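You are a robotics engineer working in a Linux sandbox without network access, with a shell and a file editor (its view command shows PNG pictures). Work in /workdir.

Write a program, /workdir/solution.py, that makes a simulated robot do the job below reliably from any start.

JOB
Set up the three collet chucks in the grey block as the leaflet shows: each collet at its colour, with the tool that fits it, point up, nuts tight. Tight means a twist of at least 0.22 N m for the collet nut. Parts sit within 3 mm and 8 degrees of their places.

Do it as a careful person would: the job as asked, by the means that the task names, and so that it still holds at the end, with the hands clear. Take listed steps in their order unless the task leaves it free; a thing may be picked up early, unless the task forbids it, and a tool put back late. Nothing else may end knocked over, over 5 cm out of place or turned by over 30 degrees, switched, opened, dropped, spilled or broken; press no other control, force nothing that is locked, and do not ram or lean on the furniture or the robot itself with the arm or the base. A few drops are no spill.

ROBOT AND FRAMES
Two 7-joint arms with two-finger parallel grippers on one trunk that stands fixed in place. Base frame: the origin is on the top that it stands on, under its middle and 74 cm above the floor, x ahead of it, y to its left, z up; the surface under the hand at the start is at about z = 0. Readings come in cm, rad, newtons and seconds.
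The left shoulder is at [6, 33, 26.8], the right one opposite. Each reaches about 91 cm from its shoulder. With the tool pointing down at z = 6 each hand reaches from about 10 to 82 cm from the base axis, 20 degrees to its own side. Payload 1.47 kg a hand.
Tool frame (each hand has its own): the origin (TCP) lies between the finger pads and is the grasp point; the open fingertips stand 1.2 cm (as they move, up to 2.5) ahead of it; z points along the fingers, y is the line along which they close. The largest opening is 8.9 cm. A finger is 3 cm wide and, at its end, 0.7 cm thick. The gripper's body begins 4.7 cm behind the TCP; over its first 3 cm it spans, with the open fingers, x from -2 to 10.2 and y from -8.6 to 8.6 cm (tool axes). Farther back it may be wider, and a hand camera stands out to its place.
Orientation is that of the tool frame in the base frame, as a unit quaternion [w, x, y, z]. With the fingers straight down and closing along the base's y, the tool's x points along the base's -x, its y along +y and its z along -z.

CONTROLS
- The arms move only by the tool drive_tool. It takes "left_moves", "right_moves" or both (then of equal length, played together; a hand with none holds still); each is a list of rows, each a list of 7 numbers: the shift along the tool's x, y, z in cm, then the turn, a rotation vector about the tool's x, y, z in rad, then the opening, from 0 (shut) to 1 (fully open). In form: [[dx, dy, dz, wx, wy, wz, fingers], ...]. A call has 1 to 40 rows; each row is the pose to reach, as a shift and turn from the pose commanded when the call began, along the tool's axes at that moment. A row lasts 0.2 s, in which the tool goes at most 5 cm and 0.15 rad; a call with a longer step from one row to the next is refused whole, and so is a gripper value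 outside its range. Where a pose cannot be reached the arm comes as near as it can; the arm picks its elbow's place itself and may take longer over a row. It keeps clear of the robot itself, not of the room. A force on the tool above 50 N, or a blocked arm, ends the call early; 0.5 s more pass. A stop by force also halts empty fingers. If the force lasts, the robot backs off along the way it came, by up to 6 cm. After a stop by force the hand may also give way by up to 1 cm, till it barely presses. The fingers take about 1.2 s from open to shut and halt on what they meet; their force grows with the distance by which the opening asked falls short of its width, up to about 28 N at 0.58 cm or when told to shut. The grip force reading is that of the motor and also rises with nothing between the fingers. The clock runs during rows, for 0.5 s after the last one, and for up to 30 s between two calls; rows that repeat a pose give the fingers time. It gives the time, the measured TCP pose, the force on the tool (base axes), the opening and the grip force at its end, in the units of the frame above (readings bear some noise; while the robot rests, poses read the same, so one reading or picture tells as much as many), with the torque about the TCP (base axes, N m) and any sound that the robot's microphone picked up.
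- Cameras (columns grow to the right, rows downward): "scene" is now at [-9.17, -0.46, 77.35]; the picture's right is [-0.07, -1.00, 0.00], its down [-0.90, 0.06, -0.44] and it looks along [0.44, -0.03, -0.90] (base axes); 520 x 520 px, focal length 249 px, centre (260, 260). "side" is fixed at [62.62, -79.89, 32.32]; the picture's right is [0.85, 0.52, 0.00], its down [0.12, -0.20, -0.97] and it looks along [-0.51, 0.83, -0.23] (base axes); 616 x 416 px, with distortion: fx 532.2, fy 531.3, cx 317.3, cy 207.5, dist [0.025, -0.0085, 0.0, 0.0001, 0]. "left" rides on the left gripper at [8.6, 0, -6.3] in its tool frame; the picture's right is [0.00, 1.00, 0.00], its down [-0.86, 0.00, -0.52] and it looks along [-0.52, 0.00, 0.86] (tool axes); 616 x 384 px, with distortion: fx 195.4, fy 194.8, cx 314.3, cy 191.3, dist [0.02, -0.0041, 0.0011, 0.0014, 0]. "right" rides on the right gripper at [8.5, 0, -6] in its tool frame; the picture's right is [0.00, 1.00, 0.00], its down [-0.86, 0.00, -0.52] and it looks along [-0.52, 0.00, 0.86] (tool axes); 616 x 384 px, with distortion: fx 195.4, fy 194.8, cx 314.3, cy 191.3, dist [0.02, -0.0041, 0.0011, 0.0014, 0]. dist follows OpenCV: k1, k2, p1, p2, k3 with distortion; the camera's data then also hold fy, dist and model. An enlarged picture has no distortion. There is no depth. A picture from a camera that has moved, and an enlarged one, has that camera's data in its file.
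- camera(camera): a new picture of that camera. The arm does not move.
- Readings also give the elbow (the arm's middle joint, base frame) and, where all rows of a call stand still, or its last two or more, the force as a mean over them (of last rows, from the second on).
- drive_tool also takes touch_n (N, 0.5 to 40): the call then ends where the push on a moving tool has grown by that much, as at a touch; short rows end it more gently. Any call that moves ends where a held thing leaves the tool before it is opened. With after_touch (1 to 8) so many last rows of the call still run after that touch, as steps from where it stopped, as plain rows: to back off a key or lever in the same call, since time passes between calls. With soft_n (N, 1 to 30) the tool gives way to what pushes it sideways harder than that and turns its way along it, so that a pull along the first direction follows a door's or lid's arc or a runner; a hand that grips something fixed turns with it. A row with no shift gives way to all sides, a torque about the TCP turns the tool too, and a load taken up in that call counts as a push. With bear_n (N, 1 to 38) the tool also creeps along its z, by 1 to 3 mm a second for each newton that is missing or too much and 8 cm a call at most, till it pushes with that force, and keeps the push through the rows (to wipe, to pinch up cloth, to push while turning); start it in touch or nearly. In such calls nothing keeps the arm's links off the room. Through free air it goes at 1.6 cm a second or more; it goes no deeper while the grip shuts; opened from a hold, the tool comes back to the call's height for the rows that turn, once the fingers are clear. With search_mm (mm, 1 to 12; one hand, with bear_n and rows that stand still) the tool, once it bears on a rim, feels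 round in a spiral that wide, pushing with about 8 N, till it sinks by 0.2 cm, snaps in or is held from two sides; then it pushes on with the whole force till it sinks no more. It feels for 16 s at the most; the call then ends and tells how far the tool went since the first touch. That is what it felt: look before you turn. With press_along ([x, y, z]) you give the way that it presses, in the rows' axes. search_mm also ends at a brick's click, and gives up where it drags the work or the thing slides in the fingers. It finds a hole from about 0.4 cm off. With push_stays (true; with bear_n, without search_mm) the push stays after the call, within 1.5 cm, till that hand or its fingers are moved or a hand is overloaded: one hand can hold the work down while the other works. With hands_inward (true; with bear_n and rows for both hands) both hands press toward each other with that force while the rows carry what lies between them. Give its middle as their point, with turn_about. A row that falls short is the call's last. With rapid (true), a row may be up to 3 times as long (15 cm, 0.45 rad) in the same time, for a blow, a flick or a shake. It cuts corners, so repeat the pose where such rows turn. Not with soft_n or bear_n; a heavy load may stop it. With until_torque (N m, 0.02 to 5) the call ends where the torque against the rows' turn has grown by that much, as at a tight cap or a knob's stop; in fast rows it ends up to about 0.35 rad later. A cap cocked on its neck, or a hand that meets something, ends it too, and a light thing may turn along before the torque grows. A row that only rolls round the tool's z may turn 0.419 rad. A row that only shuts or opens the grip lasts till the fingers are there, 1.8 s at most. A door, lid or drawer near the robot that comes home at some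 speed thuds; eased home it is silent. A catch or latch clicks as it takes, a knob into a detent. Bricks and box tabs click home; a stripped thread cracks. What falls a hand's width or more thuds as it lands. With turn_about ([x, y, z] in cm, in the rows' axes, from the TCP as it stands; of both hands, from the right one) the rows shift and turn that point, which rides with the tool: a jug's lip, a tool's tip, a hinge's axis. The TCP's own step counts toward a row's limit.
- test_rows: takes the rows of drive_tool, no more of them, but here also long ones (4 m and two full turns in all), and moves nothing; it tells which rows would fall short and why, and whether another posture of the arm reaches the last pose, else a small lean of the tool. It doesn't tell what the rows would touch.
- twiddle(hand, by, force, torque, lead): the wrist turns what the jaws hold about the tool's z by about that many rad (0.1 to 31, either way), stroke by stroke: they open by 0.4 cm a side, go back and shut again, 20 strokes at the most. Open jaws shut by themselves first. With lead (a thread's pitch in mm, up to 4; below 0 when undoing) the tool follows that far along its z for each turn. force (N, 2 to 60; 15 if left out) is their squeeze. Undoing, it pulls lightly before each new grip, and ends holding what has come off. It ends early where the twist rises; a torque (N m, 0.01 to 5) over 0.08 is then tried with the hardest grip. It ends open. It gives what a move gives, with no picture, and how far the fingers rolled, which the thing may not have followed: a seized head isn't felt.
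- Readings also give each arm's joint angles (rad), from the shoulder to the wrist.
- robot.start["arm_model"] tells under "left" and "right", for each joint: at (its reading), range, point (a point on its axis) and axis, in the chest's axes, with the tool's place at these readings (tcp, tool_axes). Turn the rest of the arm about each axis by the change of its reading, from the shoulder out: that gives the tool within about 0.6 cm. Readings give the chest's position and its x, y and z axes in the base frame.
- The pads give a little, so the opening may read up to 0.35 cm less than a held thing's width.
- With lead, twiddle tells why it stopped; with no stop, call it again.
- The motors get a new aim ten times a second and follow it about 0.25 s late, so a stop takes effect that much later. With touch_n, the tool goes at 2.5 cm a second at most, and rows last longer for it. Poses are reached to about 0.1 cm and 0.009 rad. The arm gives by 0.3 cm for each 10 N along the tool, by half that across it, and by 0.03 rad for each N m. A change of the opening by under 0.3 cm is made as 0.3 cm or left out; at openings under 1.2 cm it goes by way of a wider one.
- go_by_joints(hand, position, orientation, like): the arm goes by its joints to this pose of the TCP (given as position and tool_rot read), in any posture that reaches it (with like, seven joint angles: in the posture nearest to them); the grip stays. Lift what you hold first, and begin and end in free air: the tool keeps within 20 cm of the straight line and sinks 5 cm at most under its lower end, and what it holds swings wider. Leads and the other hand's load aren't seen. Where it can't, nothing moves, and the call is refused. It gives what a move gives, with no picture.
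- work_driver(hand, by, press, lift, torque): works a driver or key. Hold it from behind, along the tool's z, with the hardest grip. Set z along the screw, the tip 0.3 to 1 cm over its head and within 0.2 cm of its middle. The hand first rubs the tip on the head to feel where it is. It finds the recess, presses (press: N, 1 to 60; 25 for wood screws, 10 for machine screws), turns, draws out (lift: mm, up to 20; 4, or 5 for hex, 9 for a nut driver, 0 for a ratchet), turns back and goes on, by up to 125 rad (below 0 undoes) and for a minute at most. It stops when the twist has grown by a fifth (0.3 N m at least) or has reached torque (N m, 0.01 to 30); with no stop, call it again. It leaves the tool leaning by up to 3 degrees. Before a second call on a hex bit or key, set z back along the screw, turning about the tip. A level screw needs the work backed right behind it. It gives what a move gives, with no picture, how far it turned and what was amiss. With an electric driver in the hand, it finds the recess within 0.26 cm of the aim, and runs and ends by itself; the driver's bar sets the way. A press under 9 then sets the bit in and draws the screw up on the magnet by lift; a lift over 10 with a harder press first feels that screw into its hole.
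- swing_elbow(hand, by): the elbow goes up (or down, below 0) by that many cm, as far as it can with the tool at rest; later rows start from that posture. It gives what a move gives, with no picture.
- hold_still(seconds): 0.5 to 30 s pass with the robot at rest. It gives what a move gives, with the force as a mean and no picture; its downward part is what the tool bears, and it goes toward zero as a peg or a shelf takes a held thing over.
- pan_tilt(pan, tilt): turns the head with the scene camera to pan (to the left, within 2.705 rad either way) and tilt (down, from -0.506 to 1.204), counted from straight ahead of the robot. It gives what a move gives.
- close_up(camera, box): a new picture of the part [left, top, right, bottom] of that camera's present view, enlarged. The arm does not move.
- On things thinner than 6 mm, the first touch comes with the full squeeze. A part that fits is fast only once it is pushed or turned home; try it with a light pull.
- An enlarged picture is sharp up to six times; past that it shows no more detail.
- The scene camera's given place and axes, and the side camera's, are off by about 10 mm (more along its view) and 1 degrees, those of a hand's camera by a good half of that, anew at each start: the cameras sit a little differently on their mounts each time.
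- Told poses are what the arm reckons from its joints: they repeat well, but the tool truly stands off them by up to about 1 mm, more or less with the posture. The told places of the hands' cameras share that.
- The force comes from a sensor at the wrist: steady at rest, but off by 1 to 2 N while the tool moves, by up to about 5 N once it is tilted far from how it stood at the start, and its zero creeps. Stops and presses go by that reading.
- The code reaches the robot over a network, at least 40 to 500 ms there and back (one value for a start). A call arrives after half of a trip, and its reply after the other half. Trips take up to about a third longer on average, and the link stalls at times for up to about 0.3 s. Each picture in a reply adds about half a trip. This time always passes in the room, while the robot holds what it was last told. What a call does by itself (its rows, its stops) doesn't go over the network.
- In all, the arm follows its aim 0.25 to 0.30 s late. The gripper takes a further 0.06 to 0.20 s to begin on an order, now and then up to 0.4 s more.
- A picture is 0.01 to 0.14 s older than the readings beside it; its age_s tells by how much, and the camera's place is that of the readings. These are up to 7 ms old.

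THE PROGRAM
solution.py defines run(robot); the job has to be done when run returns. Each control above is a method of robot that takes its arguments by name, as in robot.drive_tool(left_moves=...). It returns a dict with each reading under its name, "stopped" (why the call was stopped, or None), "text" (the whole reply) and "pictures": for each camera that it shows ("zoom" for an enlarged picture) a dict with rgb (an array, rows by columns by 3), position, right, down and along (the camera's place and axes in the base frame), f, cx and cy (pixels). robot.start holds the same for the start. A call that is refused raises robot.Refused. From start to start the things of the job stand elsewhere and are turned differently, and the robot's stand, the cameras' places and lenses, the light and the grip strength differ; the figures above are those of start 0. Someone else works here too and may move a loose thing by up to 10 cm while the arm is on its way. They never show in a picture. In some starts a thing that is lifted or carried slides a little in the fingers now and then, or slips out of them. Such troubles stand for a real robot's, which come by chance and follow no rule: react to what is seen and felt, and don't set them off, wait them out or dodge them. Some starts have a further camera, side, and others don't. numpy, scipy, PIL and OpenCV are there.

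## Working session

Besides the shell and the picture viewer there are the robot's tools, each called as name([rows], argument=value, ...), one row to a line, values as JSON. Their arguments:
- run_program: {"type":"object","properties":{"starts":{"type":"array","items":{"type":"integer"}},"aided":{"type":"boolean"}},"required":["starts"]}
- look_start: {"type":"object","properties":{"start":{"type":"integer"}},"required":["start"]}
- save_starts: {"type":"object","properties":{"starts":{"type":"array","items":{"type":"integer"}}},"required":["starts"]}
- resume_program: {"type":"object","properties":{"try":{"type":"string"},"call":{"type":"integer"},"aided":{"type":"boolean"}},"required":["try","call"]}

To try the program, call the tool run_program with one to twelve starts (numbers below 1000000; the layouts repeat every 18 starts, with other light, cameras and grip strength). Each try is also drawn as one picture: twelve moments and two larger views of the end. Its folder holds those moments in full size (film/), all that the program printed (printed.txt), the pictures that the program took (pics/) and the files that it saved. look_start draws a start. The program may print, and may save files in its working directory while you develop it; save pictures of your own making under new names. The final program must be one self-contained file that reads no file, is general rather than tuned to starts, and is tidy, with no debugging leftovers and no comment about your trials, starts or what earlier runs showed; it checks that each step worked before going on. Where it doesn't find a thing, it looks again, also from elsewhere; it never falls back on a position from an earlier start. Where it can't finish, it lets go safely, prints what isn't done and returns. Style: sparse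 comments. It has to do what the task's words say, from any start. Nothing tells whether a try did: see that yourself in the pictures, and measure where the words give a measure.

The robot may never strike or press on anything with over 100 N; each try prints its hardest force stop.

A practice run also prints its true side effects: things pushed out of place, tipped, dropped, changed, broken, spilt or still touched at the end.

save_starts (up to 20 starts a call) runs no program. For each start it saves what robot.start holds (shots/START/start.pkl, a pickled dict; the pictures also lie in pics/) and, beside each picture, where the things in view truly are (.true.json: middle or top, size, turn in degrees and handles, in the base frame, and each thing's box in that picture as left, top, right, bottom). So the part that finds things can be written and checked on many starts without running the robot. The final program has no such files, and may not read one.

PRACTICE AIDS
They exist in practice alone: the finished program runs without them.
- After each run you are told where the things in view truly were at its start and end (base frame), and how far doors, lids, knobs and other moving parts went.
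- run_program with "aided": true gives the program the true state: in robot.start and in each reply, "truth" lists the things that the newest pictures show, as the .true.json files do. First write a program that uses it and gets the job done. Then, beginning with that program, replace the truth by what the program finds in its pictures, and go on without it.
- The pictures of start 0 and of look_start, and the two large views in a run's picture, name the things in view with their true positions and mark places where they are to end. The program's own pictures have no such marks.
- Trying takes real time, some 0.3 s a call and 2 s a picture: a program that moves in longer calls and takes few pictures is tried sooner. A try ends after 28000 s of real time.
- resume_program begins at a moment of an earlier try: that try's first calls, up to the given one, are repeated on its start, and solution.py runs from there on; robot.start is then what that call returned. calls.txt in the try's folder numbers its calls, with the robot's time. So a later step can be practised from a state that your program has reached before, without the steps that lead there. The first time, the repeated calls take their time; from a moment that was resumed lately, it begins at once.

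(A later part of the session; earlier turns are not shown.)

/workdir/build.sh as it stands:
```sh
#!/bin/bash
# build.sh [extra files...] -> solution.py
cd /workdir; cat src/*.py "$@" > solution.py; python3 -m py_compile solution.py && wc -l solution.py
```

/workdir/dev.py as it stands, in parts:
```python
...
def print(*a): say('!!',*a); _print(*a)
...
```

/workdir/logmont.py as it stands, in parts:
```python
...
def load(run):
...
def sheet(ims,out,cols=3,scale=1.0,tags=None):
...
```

```bash
cd /workdir; cat src/a_geom.py src/b_kin.py src/d_see.py src/e_shapes.py
```

```text
"""Sets up the three collet chucks in the grey block: chucks, collets, tools, nuts (cm, rad, N)."""
import itertools
from collections import deque, namedtuple

import cv2
import numpy as np
from scipy.ndimage import gaussian_filter1d
from scipy.spatial.transform import Rotation


class Trouble(Exception):
    """A step did not work out."""


# ---------------------------------------------------------------- poses and solids

X, Y, Z = np.eye(3)
rad = np.radians
norm = np.linalg.norm


def unit(v):
    return v / np.maximum(norm(v, axis=-1, keepdims=True), 1e-9)


def wrap(angle, period=2 * np.pi):
    return (angle + period / 2) % period - period / 2


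def rot(vector):
    return Rotation.from_rotvec(vector).as_matrix()


def rotvec(matrix):
    return Rotation.from_matrix(matrix).as_rotvec()


def pose(at=(0, 0, 0), turn=np.eye(3)):
    T = np.eye(4)
    T[:3, :3], T[:3, 3] = turn, at
    return T


def inverse(T):
    return pose(-T[:3, 3] @ T[:3, :3], T[:3, :3].T)


def apply(T, points):
    return np.asarray(points, float) @ T[:3, :3].T + T[:3, 3]


def shifted(T, by):
    return pose(T[:3, 3] + by, T[:3, :3])


def turned(T, vector, about):
    R = rot(vector)
    return pose(about + R @ (T[:3, 3] - about), R @ T[:3, :3])


def swing(a, b):
    """The shortest rotation vector that takes direction a to direction b."""
    normal = np.cross(a, b)
    return (unit(normal) if norm(normal) > 1e-6 else unit(np.cross(a, X + 2 * Y))) * np.arctan2(norm(normal), a @ b)


def angle_between(a, b):
    return np.arccos(np.clip(unit(a) @ unit(b), -1, 1))


def bearing(v):
    return np.arctan2(v[1], v[0])


def heading(angle):
    return np.array([np.cos(angle), np.sin(angle), 0])


def facing(yaw, pitch=0):
    """Fingers down, the camera looking towards yaw; a positive pitch raises the camera's side."""
    return rot(Z * yaw) @ np.diag([-1.0, 1, -1]) @ rot(Y * pitch)


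def between(A, B, step, turn):
    """Poses along the straight way from A (left out) to B."""
    shift, spin = B[:3, 3] - A[:3, 3], rotvec(A[:3, :3].T @ B[:3, :3])
    n = max(1, int(np.ceil(max(norm(shift) / step, norm(spin) / turn))))
    return [pose(A[:3, 3] + shift * k / n, A[:3, :3] @ rot(spin * k / n)) for k in range(1, n + 1)]


SPHERE = np.array([np.sqrt(1 - z * z) * heading(2.4 * k) + z * Z for k, z in enumerate(np.linspace(-0.99, 0.99, 80))])


def around(point, radius):
    return point + radius * SPHERE


class Solid:
    """A box (three half sizes) or a cylinder (radius, half length) to keep clear of."""

    def __init__(self, T, half, slack=0.0):
        self.T, self.back, self.half, self.slack = T, inverse(T), np.array(half, float), slack

    @classmethod
    def rod(cls, a, b, radius, slack=0.0):
        a, b = np.array(a, float), np.array(b, float)
        return cls(pose((a + b) / 2, rot(swing(Z, unit(b - a)))), (radius, norm(b - a) / 2), slack)

    @classmethod
    def ball(cls, centre, radius):
        return cls(pose(centre), (0, 0, 0), radius)

    def corners(self):
        core = np.sign(SPHERE) * self.half if len(self.half) == 3 else np.column_stack(
            [unit(SPHERE[:, :2]) * self.half[0], np.clip(1.6 * SPHERE[:, 2], -1, 1) * self.half[1]])
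        return apply(self.T, core + self.slack * SPHERE)

    def distance(self, points):
        p = np.abs(apply(self.back, points))
        if len(self.half) == 2:
            p = np.stack([np.hypot(p[..., 0], p[..., 1]), p[..., 2]], -1)
        p -= self.half
        return norm(np.maximum(p, 0), axis=-1) + np.minimum(p.max(-1), 0) - self.slack


def clearance(centres, radii, solids, sight=5):
    """The smallest gap between balls (..., n, 3) and the solids, for each leading index; exact up to sight."""
    gap = np.full(centres.shape[:-2], 20.0)
    flat = centres.reshape(-1, 3)
    sizes = np.broadcast_to(radii, centres.shape[:-1]).ravel()
    for solid in solids:
        near = np.flatnonzero(norm(flat - solid.T[:3, 3], axis=1) - sizes < norm(solid.half) + solid.slack + sight)
        if len(near):
            gaps = np.full(len(flat), 20.0)
            gaps[near] = solid.distance(flat[near]) - sizes[near]
            gap = np.minimum(gap, gaps.reshape(centres.shape[:-1]).min(-1))
    return gap


# ---------------------------------------------------------------- the robot's shape

OPENING = 8.88
POLE = [Solid.rod((0, 0, 0), (0, 0, 8), 5.2), Solid(pose((-1.6, 0, 9.3)), (9.7, 2.9, 1.8)),
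        Solid.rod((0.2, 0, 10), (-19.5, 0, 75), 2.0), Solid.ball((-14, 0, 78), 9)]


def tip_reach(width):
    """How far the fingertips stand ahead of the TCP at this opening."""
    return np.sqrt(5.5 ** 2 - (width / 2 - 0.9) ** 2) - 2.99


def gripper_balls(width):
    """Rows of x, y, z, radius in the tool frame that fill the fingers, the body and the camera."""
    tip, pad = tip_reach(width), width / 2
    lever = np.arccos((pad - 0.9) / 5.5) - 0.55
    knuckle = np.array([3.5 + 4.4 * np.cos(lever), -9.1 + 4.4 * np.sin(lever)])
    hinge = np.array([pad + 2.6, tip - 6.1])
    side = [(x, pad + 0.35, tip - z, 0.35) for x in (-1.15, -0.4, 0.4, 1.15) for z in (0.35, 1.0)]
    side += [(x, pad + 0.55, tip - z, 0.55) for x in (-0.95, 0, 0.95) for z in (1.9, 2.8, 3.6)]
    side += [(0, pad + 1.2, tip - 4.6, 1.1), (0, *hinge, 1.2), (0, *knuckle, 1.1), (0, *(knuckle + hinge) / 2, 1.1),
             (0, *(knuckle + (3.5, -9.1)) / 2, 1.2), (0, 3, -6.7, 2.1), (0, 2.2, -9.5, 3.0), (0, 0.8, -13, 4.0)]
    middle = [(0, 0, -6.7, 2.1), (-3.8, 0, -10.5, 1.8), (9.0, 0, -7.0, 2.3), (6.3, 0, -9.5, 1.4), (0, 0, -17, 4.4)]
    return np.array(side + [(x, -y, z, r) for x, y, z, r in side] + middle)


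class Chain:
    """Kinematics of one arm; every method takes many postures (rows of joint angles) at once."""

    def __init__(self, model, chest):
        self.zero = np.array(model["at"])
        self.low, self.high = np.array(model["range"]).T
        self.points, self.axes = apply(chest, model["point"]), np.array(model["axis"]) @ chest[:3, :3].T
        self.axes = unit(self.axes)
        self.tool = chest @ pose(model["tcp"], Rotation.from_matrix(np.transpose(model["tool_axes"])).as_matrix())
        self.cross = np.array([np.cross(np.eye(3), a) for a in self.axes])
        shoulder, upper, elbow, wrist = self.points[[1, 2, 3, 5]]
        bend = wrist + self.axes[4] * ((elbow - wrist) @ self.axes[4])
        neck = self.tool[:3, 3] - 24.7 * self.tool[:3, 2]
        balls = [(1, shoulder, 10.0), (2, upper, 6.0), (2, (shoulder + upper) / 2, 5.5), (3, elbow, 7.0)]
        balls += [(4, bend + (wrist - bend) * k, 5.0) for k in (0.15, 0.35, 0.55, 0.75)]
        balls += [(4, wrist, 5.5), (5, neck, 5.5), (5, (neck + wrist) / 2, 5.5), (5, neck + 4 * self.tool[:3, 2], 4.8)]
        self.link, self.centres, self.radii = (np.array(c) for c in zip(*balls))
        self.base = shoulder * (1, 1, 0)
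        self.column = [Solid.rod(self.base, self.base + top * Z, radius)
                       for top, radius in ((1, 6.35), (4, 5.9), (9, 5.3), (31, 4.7))]
        self.column.append(Solid(pose(self.base + (-7.5, 0, 3)), (3.5, 2.5, 3)))

    def links(self, q):
        R, t = np.broadcast_to(np.eye(3), (len(q), 3, 3)), np.zeros((len(q), 3))
        sin, cos = np.sin(q - self.zero)[..., None, None], np.cos(q - self.zero)[..., None, None]
        turns, shifts = [], []
        for j, (K, point) in enumerate(zip(self.cross, self.points)):
            joint = np.eye(3) + sin[:, j] * K + (1 - cos[:, j]) * (K @ K)
            t = t + R @ point
            R = R @ joint
            t = t - R @ point
            turns.append(R)
            shifts.append(t)
        return np.stack(turns, 1), np.stack(shifts, 1)

    def tools(self, q, links=None):
        R, t = links or self.links(q)
        T = np.tile(np.eye(4), (len(q), 1, 1))
        T[:, :3, :3], T[:, :3, 3] = R[:, 6] @ self.tool[:3, :3], R[:, 6] @ self.tool[:3, 3] + t[:, 6]
        return T

    def balls(self, q):
        R, t = self.links(q)
        return np.einsum("bkij,kj->bki", R[:, self.link], self.centres) + t[:, self.link]

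    def solve(self, q, goals, rounds):
        """Least-motion inverse kinematics. Gives the postures and what they miss the goals by."""
        for k in range(rounds + 1):
            R, t = self.links(q)
            T = self.tools(q, (R, t))
            miss = np.hstack([(goals[..., :3, 3] - T[:, :3, 3]) / 20,
                              rotvec(goals[..., :3, :3] @ T[:, :3, :3].transpose(0, 2, 1))])
            if k == rounds:
                return q, 20 * norm(miss, axis=1)
            axes = np.einsum("bkij,kj->bki", R, self.axes)
            levers = T[:, None, :3, 3] - np.einsum("bkij,kj->bki", R, self.points) - t
            J = np.concatenate([np.cross(axes, levers) / 20, axes], 2)
            step = (J @ np.linalg.solve(J.transpose(0, 2, 1) @ J + 0.002 * np.eye(6), miss[..., None]))[..., 0]
            q = np.clip(q + step / np.maximum(1, np.abs(step).max(1, keepdims=True) / 0.5), self.low, self.high)

    def margin(self, q):
        return np.minimum(q - self.low, self.high - q).min(-1)

    def seeds(self, goal):
        """Starting postures: elbow up and swung to either side, wrist both ways."""
        azimuth = bearing(goal[:3, 3] - 20 * goal[:3, 2] - self.base) * np.sign(self.axes[0, 2])
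        same_way = np.sign(self.axes[0, 2] * self.axes[2, 2])
        return np.clip([(azimuth + elbow, -0.2, -elbow * same_way, 2.2, flip, bend, spin)
                        for elbow in (0, -0.8, 0.8) for flip, bend in ((0, 1.2), (2.2, -0.8), (-2.2, -0.8))
                        for spin in (-2, 0, 2)], self.low, self.high)


# ---------------------------------------------------------------- pictures

TABLE, HOLE, DARK, SLATE, STEEL, BRIGHT, RED, BLUE, YELLOW, GOLD, WOOD, FLANK, PAPER, UNKNOWN = range(14)
SHADES = np.array([(1, 1, 1), (.1, .1, .1), (.3, .27, .32), (.5, .55, .7), (1.05, 1, 1.05), (1.8, 1.6, 1.7),
                   (1.7, .5, .5), (.5, .7, 1.6), (1.9, 1.4, .3), (1.2, .7, .1), (1.4, 1, .65), (.8, .55, .32),
                   (1.6, 1.5, 1.4), (1, 1, 1)])
COLOURED = (RED, BLUE, YELLOW, GOLD, WOOD, FLANK)


def ramp(x, zero, one):
    return np.clip((x - zero) / (one - zero), 0, 1)


def hues(tones):
    """Lightness, redness and blueness on a log scale."""
    r, g, b = np.moveaxis(np.log(tones + 0.06) - np.log(1.06), -1, 0).astype(np.float32)
    return (r + g + b) / 3, r - g, b - g


def likeness(tones, burnt):
    """For each material, how much each pixel (given relative to the table's colour) looks like it."""
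    light, a, b = hues(tones)
    chroma = np.hypot(a, b)
    grey, black = ramp(chroma, 0.28, 0.18), ramp(light, -0.7, -1.05)
    white = burnt * grey * ramp(light, 0.1, 0.2)
    table = ramp(chroma, 0.075, 0.04) * (1 - black) * ramp(light, 0.55, 0.35) * (1 - white)
    cream = ramp(a - b, 0.03, 0.06) * ramp(chroma, 0.2, 0.14) * ramp(light, -0.6, -0.3)
    bluish = ramp(b, 0.035, 0.07) * grey
    dark = np.maximum(black * grey, bluish * ramp(light, -0.05, -0.3) * ramp(a, -0.04, 0))
    warm = ramp(-b, 0.1, 0.2) * ramp(a, 0.03, 0.1) * ramp(a + b, 0.45, 0.25)
    golden = ramp(-b - a, 0.15, 0.35)
    wood = warm * (1 - golden) * ramp(a, 0.1, 0.17)
    return np.array([
        table, ramp(light, -0.4, -0.8), dark,
        np.maximum(black * grey, bluish * ramp(light, 0.3, 0.1) * ramp(a, 0.06, 0.02)),
        np.maximum(grey * (1 - 0.3 * table - 0.6 * dark), 0.4 * wood), grey * (0.4 + 0.6 * ramp(light, 0, 0.35)),
        ramp(a + b, 0.2, 0.45) * ramp(a, 0.2, 0.35), ramp(b, 0.24, 0.36), warm * golden, warm * golden,
        *[np.maximum(wood, 0.4 * black)] * 2, np.clip(cream + white, 0.45, 1) * (1 - table), 1 + 0 * table], np.float32)


def fill(image, uv, value):
    cv2.fillConvexPoly(image, np.round(np.clip(uv, -2e4, 2e4) * 16).astype(np.int32), int(value), shift=4)


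def picture_pose(picture):
    axes = np.transpose([picture["right"], picture["down"], picture["along"]])
    return pose(picture["position"], Rotation.from_matrix(axes).as_matrix())


class Lens:
    """A pinhole camera at pose T (x to the right, y down, z along the view)."""

    def __init__(self, T, f, centre, size):
        self.T, self.f, self.centre, self.size = T, f, np.array(centre, float), np.array(size)

    def pixels(self, seen):
        return self.centre + self.f * seen[..., :2] / np.maximum(seen[..., 2:], 0.5)

    def project(self, points):
        return self.pixels(apply(inverse(self.T), points))

    def at_height(self, uv, z):
        uv = (np.asarray(uv, float) - self.centre) / self.f
        rays = np.concatenate([uv, np.ones_like(uv[..., :1])], -1) @ self.T[:3, :3].T
        return self.T[:3, 3] + rays * (z - self.T[2, 3]) / np.minimum(rays[..., 2:], -0.02)

    def scale(self, point):
        """Pixels for each cm at that point."""
        return self.f / max(0.5, apply(inverse(self.T), point)[2])

    def inside(self, uv, border=0):
        return ((uv >= border) & (uv <= self.size - 1 - border)).all(-1)

    def grid(self):
        return np.stack(np.meshgrid(*map(np.arange, self.size)), -1)


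class View(Lens):
    """An undistorted picture whose colours are taken relative to the table's."""

    def __init__(self, picture, camera, tool, width, robot_solids):
        self.rgb = np.asarray(picture["rgb"], np.float32)
        super().__init__(tool @ camera.mount, picture["f"], (picture["cx"] - 0.5, picture["cy"] - 0.5), self.rgb.shape[1::-1])
        self.camera, self.tool, self.width = camera, tool, width
        balls = gripper_balls(width)[:-4]
        self.robot = [Solid(s.T, s.half, s.slack + 0.5) for s in robot_solids]
        self.robot += [Solid.ball(apply(tool, b[:3]), b[3] + 0.25) for b in balls]
        self.blocked = self.covered(self.robot)
        smooth = cv2.GaussianBlur(self.rgb, (0, 0), 0.9)
        floor = self.at_height(self.grid(), 0)
        self.on_table = (np.abs(floor[..., 0] - 33) < 41) & (np.abs(floor[..., 1]) < 73)
        if camera.tint is None:
            camera.tint = commonest_colour(smooth[(np.abs(floor[..., 0] - 25) < 25) & (np.abs(floor[..., 1]) < 55)])
        light, a, b = hues(smooth / camera.tint)
        bare = self.on_table & (np.hypot(a, b) < 0.03) & (np.abs(light) < 0.6) & (smooth.max(2) < 245)
        tint = np.median(smooth[bare], 0) if bare.mean() > 0.1 else camera.tint
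        self.tones = (self.rgb / tint).astype(np.float32)
        self.likeness = likeness(smooth / tint, ramp(smooth.max(2), 238, 250))

    def covered(self, solids):
        image, back = np.zeros(self.size[::-1], np.uint8), inverse(self.T)
        for solid in solids:
            seen = apply(back, solid.corners())
            seen = seen[seen[:, 2] > np.maximum(0.5, 0.05 * norm(seen, axis=1))]
            if len(seen) > 2:
                fill(image, cv2.convexHull(self.pixels(seen).astype(np.float32))[:, 0], 1)
        return image > 0

    def linkage(self):
        """The pixels that the links behind the fingers may cover."""
        tip, pad = tip_reach(self.width), self.width / 2
        return self.covered([Solid(self.tool @ pose((0, side * (pad + 2.2), tip - 5.9)), (1.9, 1.9, 2.3)) for side in (-1, 1)])

    def error_at(self, point):
        """How well this picture tells the place of a thing there."""
        ray = point - self.T[:3, 3]
        return 0.008 * max(0, norm(ray) - 10) * norm(ray) / max(1, abs(ray[2])) + 0.6 / self.scale(point) + (not self.camera.calibrated)


def commonest_colour(pixels):
    pixels = pixels[pixels.min(1) > 45]
    _, a, b = hues(pixels / 130)
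    counts, *bounds = np.histogram2d(a, b, 80, [(-0.4, 0.4)] * 2)
    i, j = np.unravel_index(cv2.GaussianBlur(counts, (0, 0), 1).argmax(), counts.shape)
    return np.median(pixels[np.hypot(a - bounds[0][i] - 0.005, b - bounds[1][j] - 0.005) < 0.025], 0)


class Camera:
    """A hand's camera; mount is its pose in the tool frame."""

    def __init__(self, hand):
        self.hand, self.full = hand, hand.robot.start["pictures"][hand.name]
        self.mount = inverse(hand.T) @ picture_pose(self.full)
        self.tint, self.calibrated = None, False

    def take(self, points):
        """A picture, enlarged so that it just holds the points."""
        hand, full = self.hand, self.full
        size = np.array(full["rgb"].shape[1::-1])
        uv = np.clip(Lens(hand.T @ self.mount, full["f"], (full["cx"], full["cy"]), size).project(points), 0, size)
        half = size * np.clip(((np.ptp(uv, axis=0) + 14) / size).max() / 2, 1 / 12, 1 / 2)
        centre = np.clip((uv.min(0) + uv.max(0)) / 2, half, size - half)
        box = [int(round(v)) for v in (*(centre - half), *(centre + half))]
        picture = hand.robot.close_up(camera=hand.name, box=box)["pictures"]["zoom"]
        return View(picture, self, hand.T, hand.width, hand.arm() + hand.other.body() + POLE)

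    def calibrate(self, table_point):
        self.take(around(table_point, 22))
        views = []
        for width in (1.5, 5, OPENING):
            self.hand.set_gap(width)
            self.hand.rest()
            views.append(self.take(apply(self.hand.T, 1.2 * fingers_shape(width).corners + SPHERE[::4, None] * 0.6).reshape(-1, 3)))
            views[-1].width = width
        mount, support = mount_from_fingers(views, self.mount)
        if support > 0.7:
            self.mount, self.calibrated = mount, True


# ---------------------------------------------------------------- what the things look like

def circle(z, radius, y=0.0):
    angles = np.linspace(0, 2 * np.pi, 48, endpoint=False)
    return np.stack([radius * np.cos(angles), y + radius * np.sin(angles), z + 0 * angles], 1)


def lathe(material, *profile):
    return material, np.vstack([circle(z, radius) for z, radius in profile]), None


def disc(material, z, radius, side=1, y=0.0):
    return material, circle(z, radius, y), side * Z


def box(material, xs, ys, zs, normal=None):
    return material, np.array(list(itertools.product(xs, ys, zs)), float), normal


class Shape:
    """Convex pieces (material, corners, normal if flat) stacked along z, with the foot at the origin.

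    key is the material to search for. bulk lists (pose, half sizes) of the solids that fill the shape."""

    def __init__(self, name, key, pieces, bulk=None, count=1):
        self.name, self.key, self.pieces, self.count = name, key, pieces, count
        self.corners = np.vstack([piece[1] for piece in pieces])
        low, high = self.corners.min(0), self.corners.max(0)
        self.middle, self.length, self.radius = (low + high) / 2, high[2], high[:2].max()
        self.span = norm(self.corners - self.middle, axis=1).max()
        self.levels = np.array([piece[1][:, 2].mean() for piece in pieces]).round(3)
        self.keyed = np.vstack([corners for material, corners, _ in pieces if material == key])
        self.anchor, self.round, self.sunk = self.keyed.mean(0), bulk is None, -np.inf
        self.bulk = bulk or [(pose((0, 0, (a + b) / 2)), (radius, (b - a) / 2)) for a, b, radius in
                             {(c[:, 2].min(), c[:, 2].max(), norm(c[:, :2], axis=1).max().round(2))
                              for _, c, normal in pieces if normal is None and len(c) > 8}]

    def outlines(self, lens, seen):
        """Material, pixels and corners of each piece's outline, back to front; seen is the pose before the lens."""
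        eye = inverse(seen)[:3, 3]
        for k in np.argsort(-np.abs(self.levels - eye[2]), kind="stable"):
            material, corners, normal = self.pieces[k]
            if normal is None or normal @ unit(eye - corners[0]) > 0.05:
                points = apply(seen, corners)
                if points[:, 2].max() > 1:
                    uv = np.clip(lens.pixels(points), -2e4, 2e4)
                    hull = cv2.convexHull(uv.astype(np.float32), returnPoints=False)[:, 0]
                    yield material, uv[hull], corners[hull]

    def paint(self, image, lens, T, value=None):
        for material, uv, _ in self.outlines(lens, inverse(lens.T) @ T):
            fill(image, uv, material if value is None else value)
        return image

    def above(self, level):
        """The pieces, cut off below that level."""
        return [(material, np.column_stack([corners[:, :2], np.maximum(corners[:, 2], level)]), normal)
                for material, corners, normal in self.pieces if corners[:, 2].max() > level + 0.1]

    def balls(self, T):
        """Rows of x, y, z, radius that cover a round shape at pose T."""
        return np.array([(*apply(T @ part, z * Z), radius + 0.2) for part, (radius, half) in self.bulk
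                         for z in np.linspace(-half, half, 2 * int(np.ceil(half / radius)) + 1)[1::2]])

    def cut(self, level):
        """What shows of a round shape that is sunk up to that level."""
        if level <= 0:
            return self
        shape = Shape(self.name, self.key, self.above(level))
        shape.sunk = level + 0.02
        return shape

    def settled(self, T, floor=0.0):
        return shifted(T, Z * (floor - apply(T, self.corners)[:, 2].min()))


BLOCK_TOP, SOCKETS = 5.36, (7.5, 0, -7.5)
CARRIER_PITCH, RACK_PITCH = 6.8, 4.8


def block_shape():
    pieces = [box(SLATE, (-3.82, 3.82), (-13.9, 13.9), (0, 0.4)), box(SLATE, (-3.82, 3.82), (-11.78, 11.78), (0, BLOCK_TOP))]
    for colour, y in zip((RED, BLUE, YELLOW), SOCKETS):
        label = (y - 2.23, y + 2.23)
        pieces += [box(colour, (-3.61, -2.645), label, [BLOCK_TOP], Z), box(colour, [-3.82], label, (3.65, 4.95), -X)]
        pieces += [box(BRIGHT, (-0.67, 0.67), (y + side * 1.77, y + side * 2.72), [BLOCK_TOP + 0.82], Z) for side in (-1, 1)]
    return Shape("grey block", BLUE, pieces, [(pose((0, 0, 0.3)), (3.82, 13.9, 0.3)), (pose((0, 0, 2.7)), (3.82, 11.8, 2.7)),
                                              (pose((0, 0, 5.6)), (0.7, 10.3, 0.6))])


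def chuck_shape():
    wing = np.linspace(-1, 1, 21) * np.arccos(0.805 / 2.3)
    flange = [(DARK, np.array([(side * 2.3 * np.cos(a), 2.3 * np.sin(a), z) for a in wing for z in (4.8, 6.7)]), None)
              for side in (-1, 1)] + [box(DARK, (-0.9, 0.9), (-1.63, 1.63), (4.8, 6.7))]
    nose = [lathe(DARK, (6.7, 1.51), (7, 1.51)), lathe(STEEL, (7, 1.51), (8.3, 1.51)),
            lathe(STEEL, (8.3, 1.37), (9.45, 1.34), (9.6, 1.23))]
    return Shape("chuck", DARK, [lathe(STEEL, (0, 0.88), (4.8, 1.58)), *flange, *nose], count=3)


def collet_shape(name, colour, bore):
    return Shape(name, colour, [lathe(STEEL, (0, 0.87), (0.7, 1), (2.45, 1)), lathe(colour, (2.45, 1), (3.27, 1)),
                                lathe(STEEL, (3.27, 0.98), (3.4, 0.88)), disc(colour, 3.4, 0.86),
                                disc(STEEL, 3.4, bore + 0.17), disc(HOLE, 3.4, bore + 0.06)])


def tool_shape(name, material, radius, tip):
    face = [disc(BRIGHT, 8.8, tip)] * (material == STEEL)
    return Shape(name, material, [lathe(material, (0, radius), (8.4, radius), (8.8, tip)), *face])


def wooden_shape(name, half, pitch, hole):
    x, y, z = half
    return Shape(name, WOOD, [box(FLANK, (-x, x), (-y, y), (0.25, 2 * z)), box(WOOD, (-x, x), (-y, y), [2 * z], Z)]
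                 + [disc(HOLE, 2 * z, hole, y=k * pitch) for k in (-1, 0, 1) if hole], [(pose((0, 0, z)), half)])


def fingers_shape(width):
    tip, pad = tip_reach(width) - 0.228, 0.497 * width
    layers = (1.383, 0, 0.22, 3.48, -0.105), (1.638, 0.22, 0.687, 3.5, 0), (0.836, 0.687, 1.38, 3.5, 0.89)
    return Shape("fingers", DARK, [box(DARK, (-x, x), (side * (pad + inner), side * (pad + outer)), (tip - back, tip - front))
                                   for side in (-1, 1) for x, inner, outer, back, front in layers], bulk=[None])


BLOCK, CHUCK = block_shape(), chuck_shape()
CARRIER = wooden_shape("chuck carrier", (2.9, 10, 2.7), CARRIER_PITCH, 1.62)
RACK = wooden_shape("drill block", (2, 7, 1.5), RACK_PITCH, 0)
TOPS = {BLOCK: (3.8, 11.8, BLOCK_TOP), CARRIER: (2.9, 10, 5.4), RACK: (2, 7, 3)}
LEAFLET = Shape("leaflet", PAPER, [(PAPER, np.array([(x, y, z) for x, z in ((-9.65, 0), (4.3, 26.4)) for y in (-21, 21)]), None)],
                [(pose((-0.9, 0, 12.3), rot(Y * 0.486)), (2, 21, 15)), (pose((4, 0, 8)), (6, 21, 8))])
BORE = Shape("empty hole", HOLE, [disc(HOLE, 2.5, 0.42)], bulk=[None])
NUT = Shape("nut", DARK, [lathe(DARK, (0, 1.88), (1.8, 1.87), (2.05, 1.74)), disc(HOLE, 2.05, 0.74), disc(HOLE, 0, 1.4, -1)],
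            count=3)
COLLETS = [collet_shape("red collet", RED, 0.42), collet_shape("blue collet", BLUE, 0.52),
           collet_shape("yellow collet", YELLOW, 0.62)]
TOOLS = [tool_shape("gold drill", GOLD, 0.4, 0.05), tool_shape("silver reamer", STEEL, 0.5, 0.38),
         tool_shape("black tap", DARK, 0.6, 0.35)]
```

```bash
cd /workdir; ./build.sh; for s in 113 114; do echo "=== $s"; grep -n -E "SABOTAGE|!!|=====" runs/032_start$s/say.txt | head -60; done
```

```text
2005 solution.py
=== 113
10:[21 p6 68s] ===== fill red 0
22:[54 p15 130s] ===== fill blue 0
27:[64 p17 151s] !! blue: the chuck slipped out of the fingers
32:[77 p19 168s] !! blue: the chuck slipped out of the fingers
39:[95 p22 197s] SABOTAGE drop chuck [29.14  8.21 18.25]
40:[97 p22 199s] !! blue: the chuck slipped out of the fingers
54:[121 p27 249s] ===== fill yellow 0
60:[136 p29 274s] !! yellow: the chuck slipped out of the fingers
75:[156 p32 317s] !! yellow: the fingers met something at the chuck
87:[173 p34 340s] !! yellow: the fingers met something at the chuck
95:[183 p36 364s] !! yellow: the fingers met something at the chuck
107:[197 p38 391s] !! yellow: the fingers met something at the chuck
115:[207 p40 413s] !! yellow: the fingers met something at the chuck
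123:[217 p42 436s] !! yellow: the fingers met something at the chuck
124:[217 p42 436s] ===== fill yellow 0
132:[227 p44 459s] !! yellow: the fingers met something at the chuck
140:[237 p46 481s] !! yellow: the fingers met something at the chuck
148:[247 p48 501s] !! yellow: the fingers met something at the chuck
156:[257 p50 522s] !! yellow: the fingers met something at the chuck
164:[267 p52 541s] !! yellow: the fingers met something at the chuck
172:[277 p54 563s] !! yellow: the fingers met something at the chuck
180:[287 p56 585s] !! yellow: the fingers met something at the chuck
181:[287 p56 585s] ===== fill yellow 0
189:[297 p58 605s] !! yellow: the fingers met something at the chuck
197:[307 p60 627s] !! yellow: the fingers met something at the chuck
205:[317 p62 647s] !! yellow: the fingers met something at the chuck
210:[322 p62 655s] !! yellow: the chuck is out of reach
221:[334 p64 693s] !! yellow: the chuck is out of reach
229:[344 p66 721s] !! yellow: the fingers met something at the chuck
237:[354 p68 743s] !! yellow: the fingers met something at the chuck
238:[354 p68 743s] !! Stopped: the chuck could not be set in at yellow.
239:[357 p68 748s] !! Not done: red collet at red, gold drill at red, nut at red, blue collet at blue, silver reamer at blue, nut at blue, chuck at yellow, yellow collet at yellow, black tap at yellow, nut at yellow, tightening at red, tightening at blue, tightening at yellow.
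=== 114
21:[50 p14 132s] ===== fill red 0
43:[78 p19 204s] ===== fill blue 0
56:[99 p24 242s] !! blue: the chuck stands too high
65:[119 p26 281s] ===== fill yellow 0
70:[132 p28 319s] SABOTAGE drop chuck [25.7  -9.33 17.83]
71:[134 p28 321s] !! yellow: the chuck slipped out of the fingers
87:[162 p34 381s] !! yellow: the chuck stands too high
95:[176 p36 420s] ===== fill red 1
106:[192 p40 453s] ===== fill blue 1
116:[208 p44 484s] ===== fill yellow 1
122:[223 p46 505s] SABOTAGE drop yellow collet [ 12.41 -23.6   18.39]
124:[225 p46 507s] !! yellow: the yellow collet slipped out of the fingers
179:[292 p48 594s] !! yellow: the yellow collet is out of reach
228:[346 p48 662s] !! yellow: the yellow collet is out of reach
283:[412 p50 739s] !! yellow: the yellow collet is out of reach
332:[466 p50 808s] !! yellow: the yellow collet is out of reach
364:[521 p62 891s] !! yellow: the yellow collet was not found
419:[587 p64 966s] !! yellow: the yellow collet is out of reach
420:[587 p64 966s] ===== fill yellow 1
469:[641 p64 1016s] !! yellow: the yellow collet is out of reach
524:[705 p66 1078s] !! yellow: the yellow collet is out of reach
573:[759 p66 1131s] !! yellow: the yellow collet is out of reach
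605:[802 p78 1201s] !! yellow: the yellow collet was not found
660:[867 p80 1284s] !! yellow: the yellow collet is out of reach
709:[921 p80 1346s] !! yellow: the yellow collet is out of reach
763:[986 p82 1425s] !! yellow: the yellow collet is out of reach
764:[986 p82 1425s] ===== fill yellow 1
813:[1040 p82 1483s] !! yellow: the yellow collet is out of reach
867:[1104 p84 1552s] !! yellow: the yellow collet is out of reach
916:[1158 p84 1605s] !! yellow: the yellow collet is out of reach
952:[1214 p96 1685s] !! yellow: the yellow collet was not found
1007:[1280 p98 1763s] !! yellow: the yellow collet is out of reach
1056:[1334 p98 1809s] !! yellow: the yellow collet is out of reach
1111:[1398 p100 1865s] !! yellow: the yellow collet is out of reach
1112:[1398 p100 1865s] !! Stopped: the yellow collet could not be set in at yellow.
1113:[1400 p100 1867s] !! Not done: gold drill at red, nut at red, silver reamer at blue, nut at blue, yellow collet at yellow, black tap at yellow, nut at yellow, tightening at red, tightening at blue, tightening at yellow.
```

run_program(starts=[200,201,202])

```text
start 200: the program ran to its end; ended at 882 s after 274 calls; force stops 0; side effects: none; picture: runs/033_start200/film.png
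truly, at the start (base frame, cm): collet chuck middle [39.8, 11.4, 4.8], turned 152.0 degrees; red collet middle [16.6, -33.8, 1.7], turned -151.0 degrees; gold drill middle [40.3, -37.9, 4.9], turned -92.0 degrees; collet chuck middle [18.9, 9.3, 5.4], turned -72.0 degrees; blue collet middle [15.9, -46.7, 1.7], turned 11.0 degrees; silver reamer middle [40.1, -42.7, 4.9], turned -92.0 degrees; collet chuck middle [40.4, 0.4, 4.8], turned -152.0 degrees; yellow collet middle [17.8, -25.7, 1.7], turned -82.0 degrees; black tap middle [40.4, -33.1, 4.9], turned -92.0 degrees; collet nut middle [46.9, -32.0, 1.0], turned 82.0 degrees; collet nut middle [23.0, -40.0, 1.0], turned -89.0 degrees; collet nut middle [47.9, -58.5, 1.0], turned 149.0 degrees; drill block middle [40.3, -37.9, 1.5], turned -92.0 degrees; collet chuck leaflet middle [64.8, -21.8, 13.3], turned -91.0 degrees; chuck carrier block middle [18.9, 9.3, 2.7], turned -72.0 degrees
truly, at the end (base frame, cm): collet chuck middle [27.0, -27.5, 5.4], turned 88.0 degrees; red collet middle [27.0, -12.5, 9.5], turned -122.0 degrees; gold drill middle [27.0, -12.5, 11.0], turned -47.0 degrees; collet chuck middle [27.0, -20.0, 5.4], turned -92.0 degrees; blue collet middle [27.0, -20.0, 9.5], turned 84.0 degrees; silver reamer middle [27.0, -20.0, 11.0], turned -46.0 degrees; collet chuck middle [27.0, -12.5, 5.4], turned 88.0 degrees; yellow collet middle [27.0, -27.6, 9.5], turned -179.0 degrees; black tap middle [27.0, -27.6, 11.0], turned -78.0 degrees; collet nut middle [27.0, -20.0, 10.6], turned 84.0 degrees; collet nut middle [27.0, -12.5, 10.6], turned -58.0 degrees; collet nut middle [27.0, -27.6, 10.6], turned 161.0 degrees
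All three chucks are set up.

start 201: the program ran to its end; ended at 3722 s after 2147 calls; force stops 0; side effects: none; picture: runs/033_start201/film.png
truly, at the start (base frame, cm): collet chuck middle [13.0, -1.0, 4.8], turned -78.0 degrees; red collet middle [10.4, -43.0, 1.7], turned -157.0 degrees; gold drill middle [41.1, -53.5, 4.9], turned -84.0 degrees; collet chuck middle [43.3, -5.3, 4.8], turned 174.0 degrees; blue collet middle [2.4, -60.3, 1.7], turned 170.0 degrees; silver reamer middle [41.6, -58.3, 4.9], turned -84.0 degrees; collet chuck middle [39.1, -22.6, 4.8], turned 92.0 degrees; yellow collet middle [17.1, -41.1, 1.7], turned -111.0 degrees; black tap middle [40.6, -48.7, 4.9], turned -84.0 degrees; collet nut middle [29.7, -37.3, 1.0], turned -92.0 degrees; collet nut middle [33.3, -57.9, 1.0], turned 2.0 degrees; collet nut middle [38.7, -66.2, 1.0], turned -124.0 degrees; chuck carrier block middle [25.5, -1.0, 2.7], turned -90.0 degrees
truly, at the end (base frame, cm): collet chuck middle [22.0, -30.0, 5.5], turned -89.0 degrees; red collet middle [21.9, -22.5, 9.6], turned -86.0 degrees; gold drill middle [41.1, -53.5, 4.9], turned -84.0 degrees; collet chuck middle [22.0, -37.5, 5.5], turned -89.0 degrees; blue collet middle [2.4, -60.3, 1.7], turned 170.0 degrees; silver reamer middle [41.6, -58.3, 4.9], turned -84.0 degrees; collet chuck middle [22.0, -22.5, 5.5], turned 88.0 degrees; yellow collet middle [21.9, -37.5, 9.6], turned -58.0 degrees; black tap middle [40.6, -48.7, 4.9], turned -84.0 degrees; collet nut middle [29.7, -37.3, 1.0], turned -92.0 degrees; collet nut middle [33.3, -57.9, 1.0], turned 2.0 degrees; collet nut middle [38.7, -66.2, 1.0], turned -124.0 degrees
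blue: the blue collet is not where it was
blue: the blue collet was not found
blue: the blue collet was not found
blue: the blue collet was not found
blue: the blue collet was not found
blue: the blue collet was not found
blue: the blue collet was not found
yellow: the yellow collet is out of reach
yellow: the yellow collet is out of reach
yellow: the yellow collet is out of reach
yellow: the yellow collet is out of reach
yellow: the yellow collet is out of reach
yellow: the yellow collet is out of reach
yellow: the yellow collet is out of reach
blue: the blue collet was not found
blue: the blue collet was not found
blue: the blue collet was not found
blue: the blue collet was not found
blue: the blue collet was not found
blue: the blue collet was not found
blue: the blue collet was not found
yellow: the yellow collet is out of reach
yellow: the yellow collet is out of reach
yellow: the yellow collet is out of reach
yellow: the yellow collet is out of reach
yellow: the yellow collet is out of reach
yellow: the yellow collet is out of reach
yellow: the yellow collet is out of reach
blue: the blue collet was not found
blue: the blue collet was not found
blue: the blue collet is not where it was
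blue: the blue collet was not found
blue: the blue collet was not found
blue: the blue collet was not found
blue: the blue collet was not found
yellow: the yellow collet is out of reach
yellow: the yellow collet is out of reach
yellow: the yellow collet is out of reach
yellow: the yellow collet is out of reach
yellow: the fingers met something at the yellow collet
Stopped: the blue collet could not be set in at blue.
Not done: gold drill at red, nut at red, blue collet at blue, silver reamer at blue, nut at blue, black tap at yellow, nut at yellow, tightening at red, tightening at blue, tightening at yellow.

start 202: the program ran to its end; ended at 1021 s after 327 calls; force stops 0; side effects: none; picture: runs/033_start202/film.png
truly, at the start (base frame, cm): collet chuck middle [47.1, 5.4, 4.8], turned 158.0 degrees; red collet middle [13.0, -49.7, 1.7], turned -122.0 degrees; gold drill middle [44.3, -54.2, 4.9], turned -103.0 degrees; collet chuck middle [28.6, 5.1, 2.2], turned -72.0 degrees; blue collet middle [35.0, -56.5, 1.7], turned 89.0 degrees; silver reamer middle [43.2, -58.9, 4.9], turned -103.0 degrees; collet chuck middle [26.4, -4.9, 2.2], turned 56.0 degrees; yellow collet middle [34.8, -41.6, 1.7], turned 64.0 degrees; black tap middle [45.3, -49.5, 4.9], turned -103.0 degrees; collet nut middle [17.5, -39.9, 1.0], turned -19.0 degrees; collet nut middle [31.9, -50.6, 1.0], turned -83.0 degrees; collet nut middle [40.4, -66.3, 1.0], turned -118.0 degrees; collet chuck leaflet middle [57.6, -23.9, 13.3], turned -92.0 degrees; chuck carrier block middle [17.9, 7.5, 2.7], turned -68.0 degrees
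truly, at the end (base frame, cm): collet chuck middle [27.0, -25.0, 5.4], turned 89.0 degrees; red collet middle [27.0, -17.5, 9.5], turned -46.0 degrees; gold drill middle [27.0, -17.5, 11.0], turned 80.0 degrees; collet chuck middle [27.0, -17.5, 5.4], turned -91.0 degrees; blue collet middle [26.9, -25.0, 9.5], turned 131.0 degrees; silver reamer middle [26.9, -24.9, 11.0], turned -46.0 degrees; collet chuck middle [27.0, -32.5, 5.4], turned -92.0 degrees; yellow collet middle [27.0, -32.5, 9.5], turned 148.0 degrees; black tap middle [27.0, -32.5, 11.0], turned -61.0 degrees; collet nut middle [27.0, -17.5, 10.6], turned -6.0 degrees; collet nut middle [27.0, -25.0, 10.6], turned -80.0 degrees; collet nut middle [27.0, -32.5, 10.6], turned -105.0 degrees
red: the chuck is not where it was
blue: the chuck is not where it was
red: the gold drill slipped out of the fingers
red: the gold drill slipped out of the fingers
All three chucks are set up.
```

View /workdir/runs/033_start201/film.png

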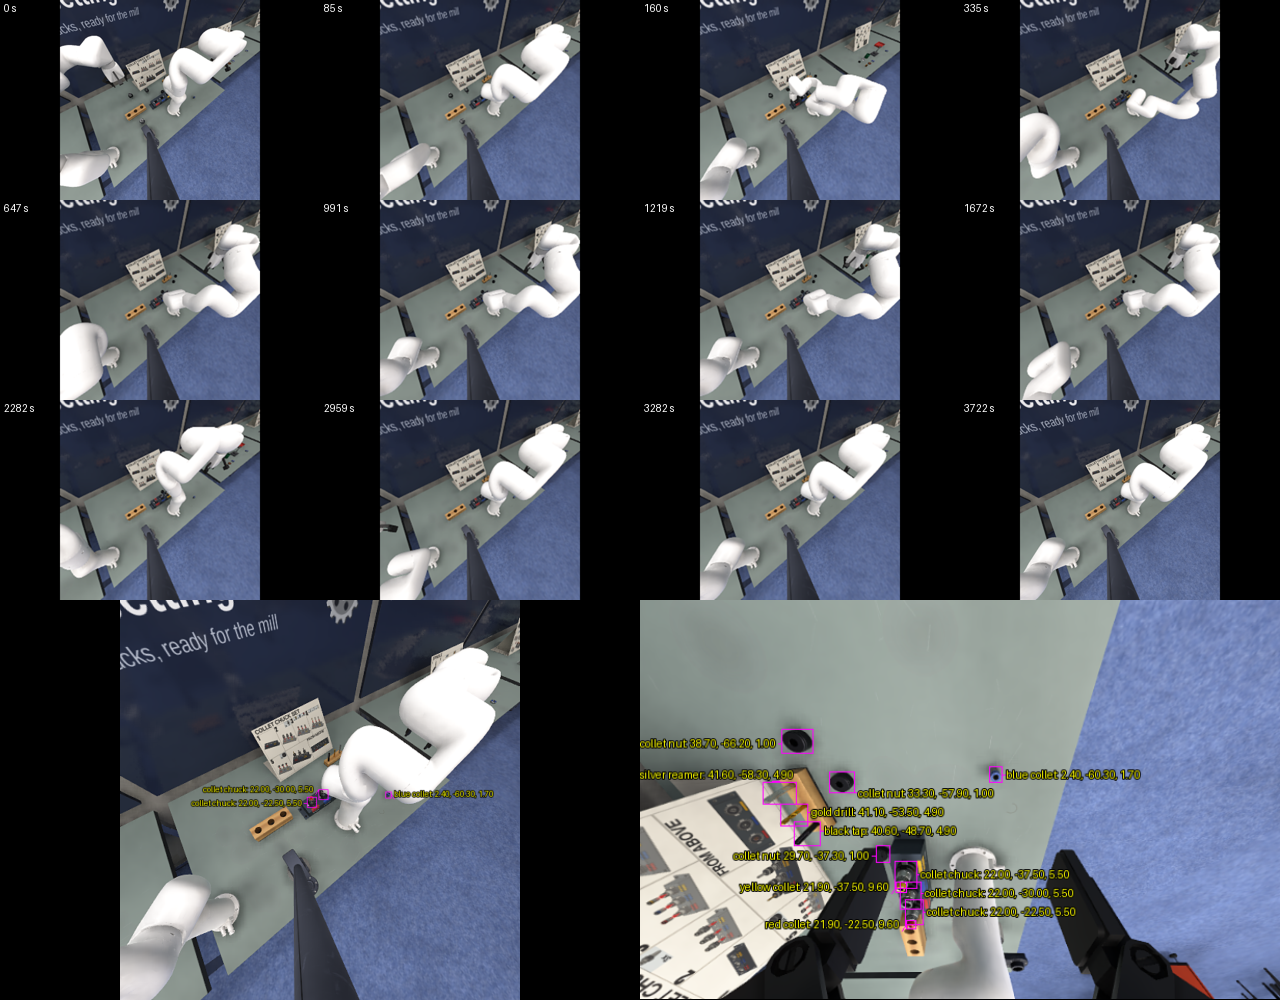

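```bash
cd /workdir; ls runs/033_start201 runs/033_start201/pics | head -40; ls runs/033_start201/pics | wc -l; grep -n -E "close_up" runs/033_start201/calls.txt | head -50 | cut -c1-150; cat lg.py sh.py dbg.py
```

```text
runs/033_start201:
calls.txt
film
film.png
pics
printed.txt
solution.py

runs/033_start201/pics:
000_left.json
000_left.png
000_right.json
000_right.png
000_scene.json
000_scene.png
000_side.json
000_side.png
008_zoom.json
008_zoom.png
011_zoom.json
011_zoom.png
015_zoom.json
015_zoom.png
019_zoom.json
019_zoom.png
020_zoom.json
020_zoom.png
024_zoom.json
024_zoom.png
030_zoom.json
030_zoom.png
039_zoom.json
039_zoom.png
042_zoom.json
042_zoom.png
046_zoom.json
046_zoom.png
050_zoom.json
050_zoom.png
051_zoom.json
610
6:6 18.1 s close_up
9:9 22.6 s close_up
12:12 26.8 s close_up
15:15 30.8 s close_up
16:16 31.7 s close_up
19:19 43.3 s close_up
23:23 54.2 s close_up
29:29 74.0 s close_up
32:32 78.7 s close_up
35:35 82.8 s close_up
38:38 86.8 s close_up
39:39 87.7 s close_up
44:44 104.2 s close_up
47:47 112.9 s close_up
54:54 128.5 s close_up
56:56 135.9 s close_up
62:62 149.5 s close_up
66:66 164.6 s close_up
70:70 174.4 s close_up
72:72 180.9 s close_up
78:78 195.5 s close_up
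82:82 209.7 s close_up
89:89 232.1 s close_up
91:91 239.6 s close_up
97:97 255.2 s close_up
101:101 269.5 s close_up
105:105 277.1 s close_up
107:107 285.0 s close_up
113:113 299.8 s close_up
117:117 310.0 s close_up
132:132 335.2 s close_up
134:134 342.6 s close_up
143:143 359.0 s close_up
146:146 365.9 s close_up
149:149 371.9 s close_up
152:152 379.4 s close_up
155:155 387.8 s close_up
158:158 396.2 s close_up
161:161 401.8 s close_up
165:165 413.5 s close_up
169:169 422.2 s close_up
172:172 429.8 s close_up
179:179 445.8 s close_up
182:182 453.1 s close_up
189:189 473.2 s close_up
192:192 480.1 s close_up
195:195 487.5 s close_up
198:198 493.7 s close_up
201:201 502.9 s close_up
204:204 510.6 s close_up
# offline access to dev logs:  python3 lg.py RUN "[pictures]" cols scale
import glob,sys,time,pickle,io,re
_src=''.join(open(f).read() for f in sorted(glob.glob('/workdir/src/*.py')))
exec(compile(_src,'/workdir/solution.py','exec'))
from logmont import sheet
np.set_printoptions(precision=2,suppress=True,linewidth=170)
SHAPES={s.name:s for s in [BLOCK,LEAFLET,CARRIER,RACK,CHUCK,NUT]+COLLETS+TOOLS}
BY={'collet chuck':CHUCK,'collet nut':NUT,'chuck carrier block':CARRIER,'drill block':RACK,'collet chuck leaflet':LEAFLET,**{s.name:s for s in COLLETS+TOOLS}}
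def rundir(run): return sorted(glob.glob(f'/workdir/runs/{run}*' if '_' not in run else f'/workdir/runs/{run.replace("_","_start")}'))[0]
def entries(run):
    out=[]
    with open(rundir(run)+'/log.pkl','rb') as h:
        while True:
            try: out.append(pickle.load(h))
            except EOFError: return out
def pictures(run):
    P={}
    for e in entries(run):
        if 'png' in e: P[e['n']]=e; e['drawn']=[]
        elif 'drawn' in e: P[e['drawn']]['drawn']+=e['things']
    return P
class Cam:
    def __init__(s,e): s.tint=e['tint']; s.mount=inverse(e['tool'])@e['T']; s.calibrated=True
def mkview(e):
    v=View(dict(rgb=cv2.imdecode(e['png'],1),f=e['f'],cx=e['centre'][0]+.5,cy=e['centre'][1]+.5),Cam(e),e['tool'],e['width'],[Solid(*s) for s in e['robot']]); v.e=e; v.n=e['n']
    return v
def draw(view,things,z=1,gamma=1,blocked=False):
    im=cv2.resize((255*(view.rgb/255)**gamma).astype('u1'),None,fx=z,fy=z,interpolation=cv2.INTER_CUBIC)
    if blocked and z==1: im[view.blocked]=im[view.blocked]*(1,.8,.8)
    for s,T in things:
        s=SHAPES[s] if isinstance(s,str) else Shape(*s,bulk=[None]) if isinstance(s,tuple) else s; seen=inverse(view.T)@T
        if apply(seen,s.middle)[2]<3: continue
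        pts,n,a,b=Edges.sample(view,s,seen,None)
        for u in view.pixels(apply(seen,pts[a!=b]))[::2]:
            if abs(u).max()<5000: cv2.circle(im,tuple(np.round(((u+.5)*z-.5)*16).astype(int).tolist()),8,(0,255,0),-1,cv2.LINE_AA,4)
    return im
class Stub:
    def __init__(s,n): s.name=n
def unstate(data,H=None):
    H=H or {n:Stub(n) for n in('left','right')}
    class U(pickle.Unpickler):
        def persistent_load(s,p): return H[p[1]] if p[0]=='hand' else SHAPES[p[1]] if p[0]=='shape' else (lambda *a:Part(*a[:len(Part._fields)])) if p[1]=='Part' else globals()[p[1]]
        def find_class(s,m,n): return globals()[n] if n in globals() and m in('solution','__main__','program') else super().find_class(m,n)
    return U(io.BytesIO(data)).load()
def show(items,cols=3,z=1,gamma=1,blocked=False):
    ims=[];tags=[];cache={}
    for run,n in items:
        P=cache.setdefault(run,None) or pictures(run); cache[run]=P
        if n in P: e=P[n]; ims.append(draw(mkview(e),e['drawn'],z,gamma,blocked)); tags.append(f"{run} p{n} {e['tag']}")
    sheet(ims,'/workdir/v/a.png',cols,1,tags)
if __name__=='__main__':
    a=sys.argv[1:]; items=[]
    while a and ':' in a[0]: r,ns=a.pop(0).split(':'); items+=[(r,n) for n in np.ravel(eval(ns)).tolist()]
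    show(items,**eval('dict('+','.join(a)+')'))
from lg import *
a=sys.argv[1:]; items=[]
while a and ':' in a[0]: r,ns=a.pop(0).split(':'); items+=[(r,n) for n in np.ravel(eval(ns)).tolist()]
k=eval('dict('+','.join(a)+')'); cache={}
ims=[];tags=[]
for r,n in items:
    P=cache.setdefault(r,None) or pictures(r); cache[r]=P; e=P[n]
    ims.append(draw(mkview(e),[],1,k.get('gamma',1))); tags.append(f'{r} p{n} {e["tag"]}')
sheet(ims,'/workdir/v/a.png',k.get('cols',2),1,tags)
from lg import *
import lg
def debug(run,n,names):
    e=pictures(run)[n]; v=mkview(e); W=unstate(e['state'])[0]['world']
    m0,r0,s0=Evidence.match,World.refine,Evidence.spots
    def m(s,shape,poses,reach):
        r=m0(s,shape,poses,reach)
        if shape.name in names and r.share>.05: print('  match',shape.name,len(poses),r.T[:3,3],'up %.1f gain %.1f share %.2f seen %.2f clut %.2f'%(r.T[2,2],r.gain,r.share,r.seen,r.clutter))
        return r
    def rf(w,t,views,reach):
        r=r0(w,t,views,reach)
        if t.shape.name in names: print('  refine',t.shape.name,t.T[:3,3],'sup %.2f'%r); out.append((t.shape,t.T))
        return r
    def sp(s,shape,c,l):
        r=s0(s,shape,c,l)
        if any(SHAPES[x].key==shape.key for x in names): print('spots',shape.name,np.round(r).tolist())
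        return r
    out=[]; Evidence.match,World.refine,Evidence.spots=m,rf,sp
    print('==',run,n); W.observe(v); Evidence.match,World.refine,Evidence.spots=m0,r0,s0
    print('missing',[s.name for s in W.due if W.missing(s)])
    return draw(v,out,blocked=True)
if __name__=='__main__':
    sheet([debug(r,int(n),x.replace('_',' ').split(',')) for r,n,x in (a.split(':') for a in sys.argv[1:])],'v/a.png',3)
```

```bash
cd /workdir; python3 - <<'E'
import glob,cv2,json,numpy as np
from logmont import sheet
fs=sorted(glob.glob('runs/033_start201/pics/*_zoom.png'),key=lambda f:int(f.split('/')[-1].split('_')[0]))
print(len(fs))
sel=fs[30:46]
ims=[cv2.imread(f)[...,::-1].copy() for f in sel]
tags=[f.split('/')[-1]+str(np.round(json.load(open(f[:-4]+'.json'))['position'])) for f in sel]
sheet(ims,'v/a.png',4,0.7,tags)
E
```

```text
301
```

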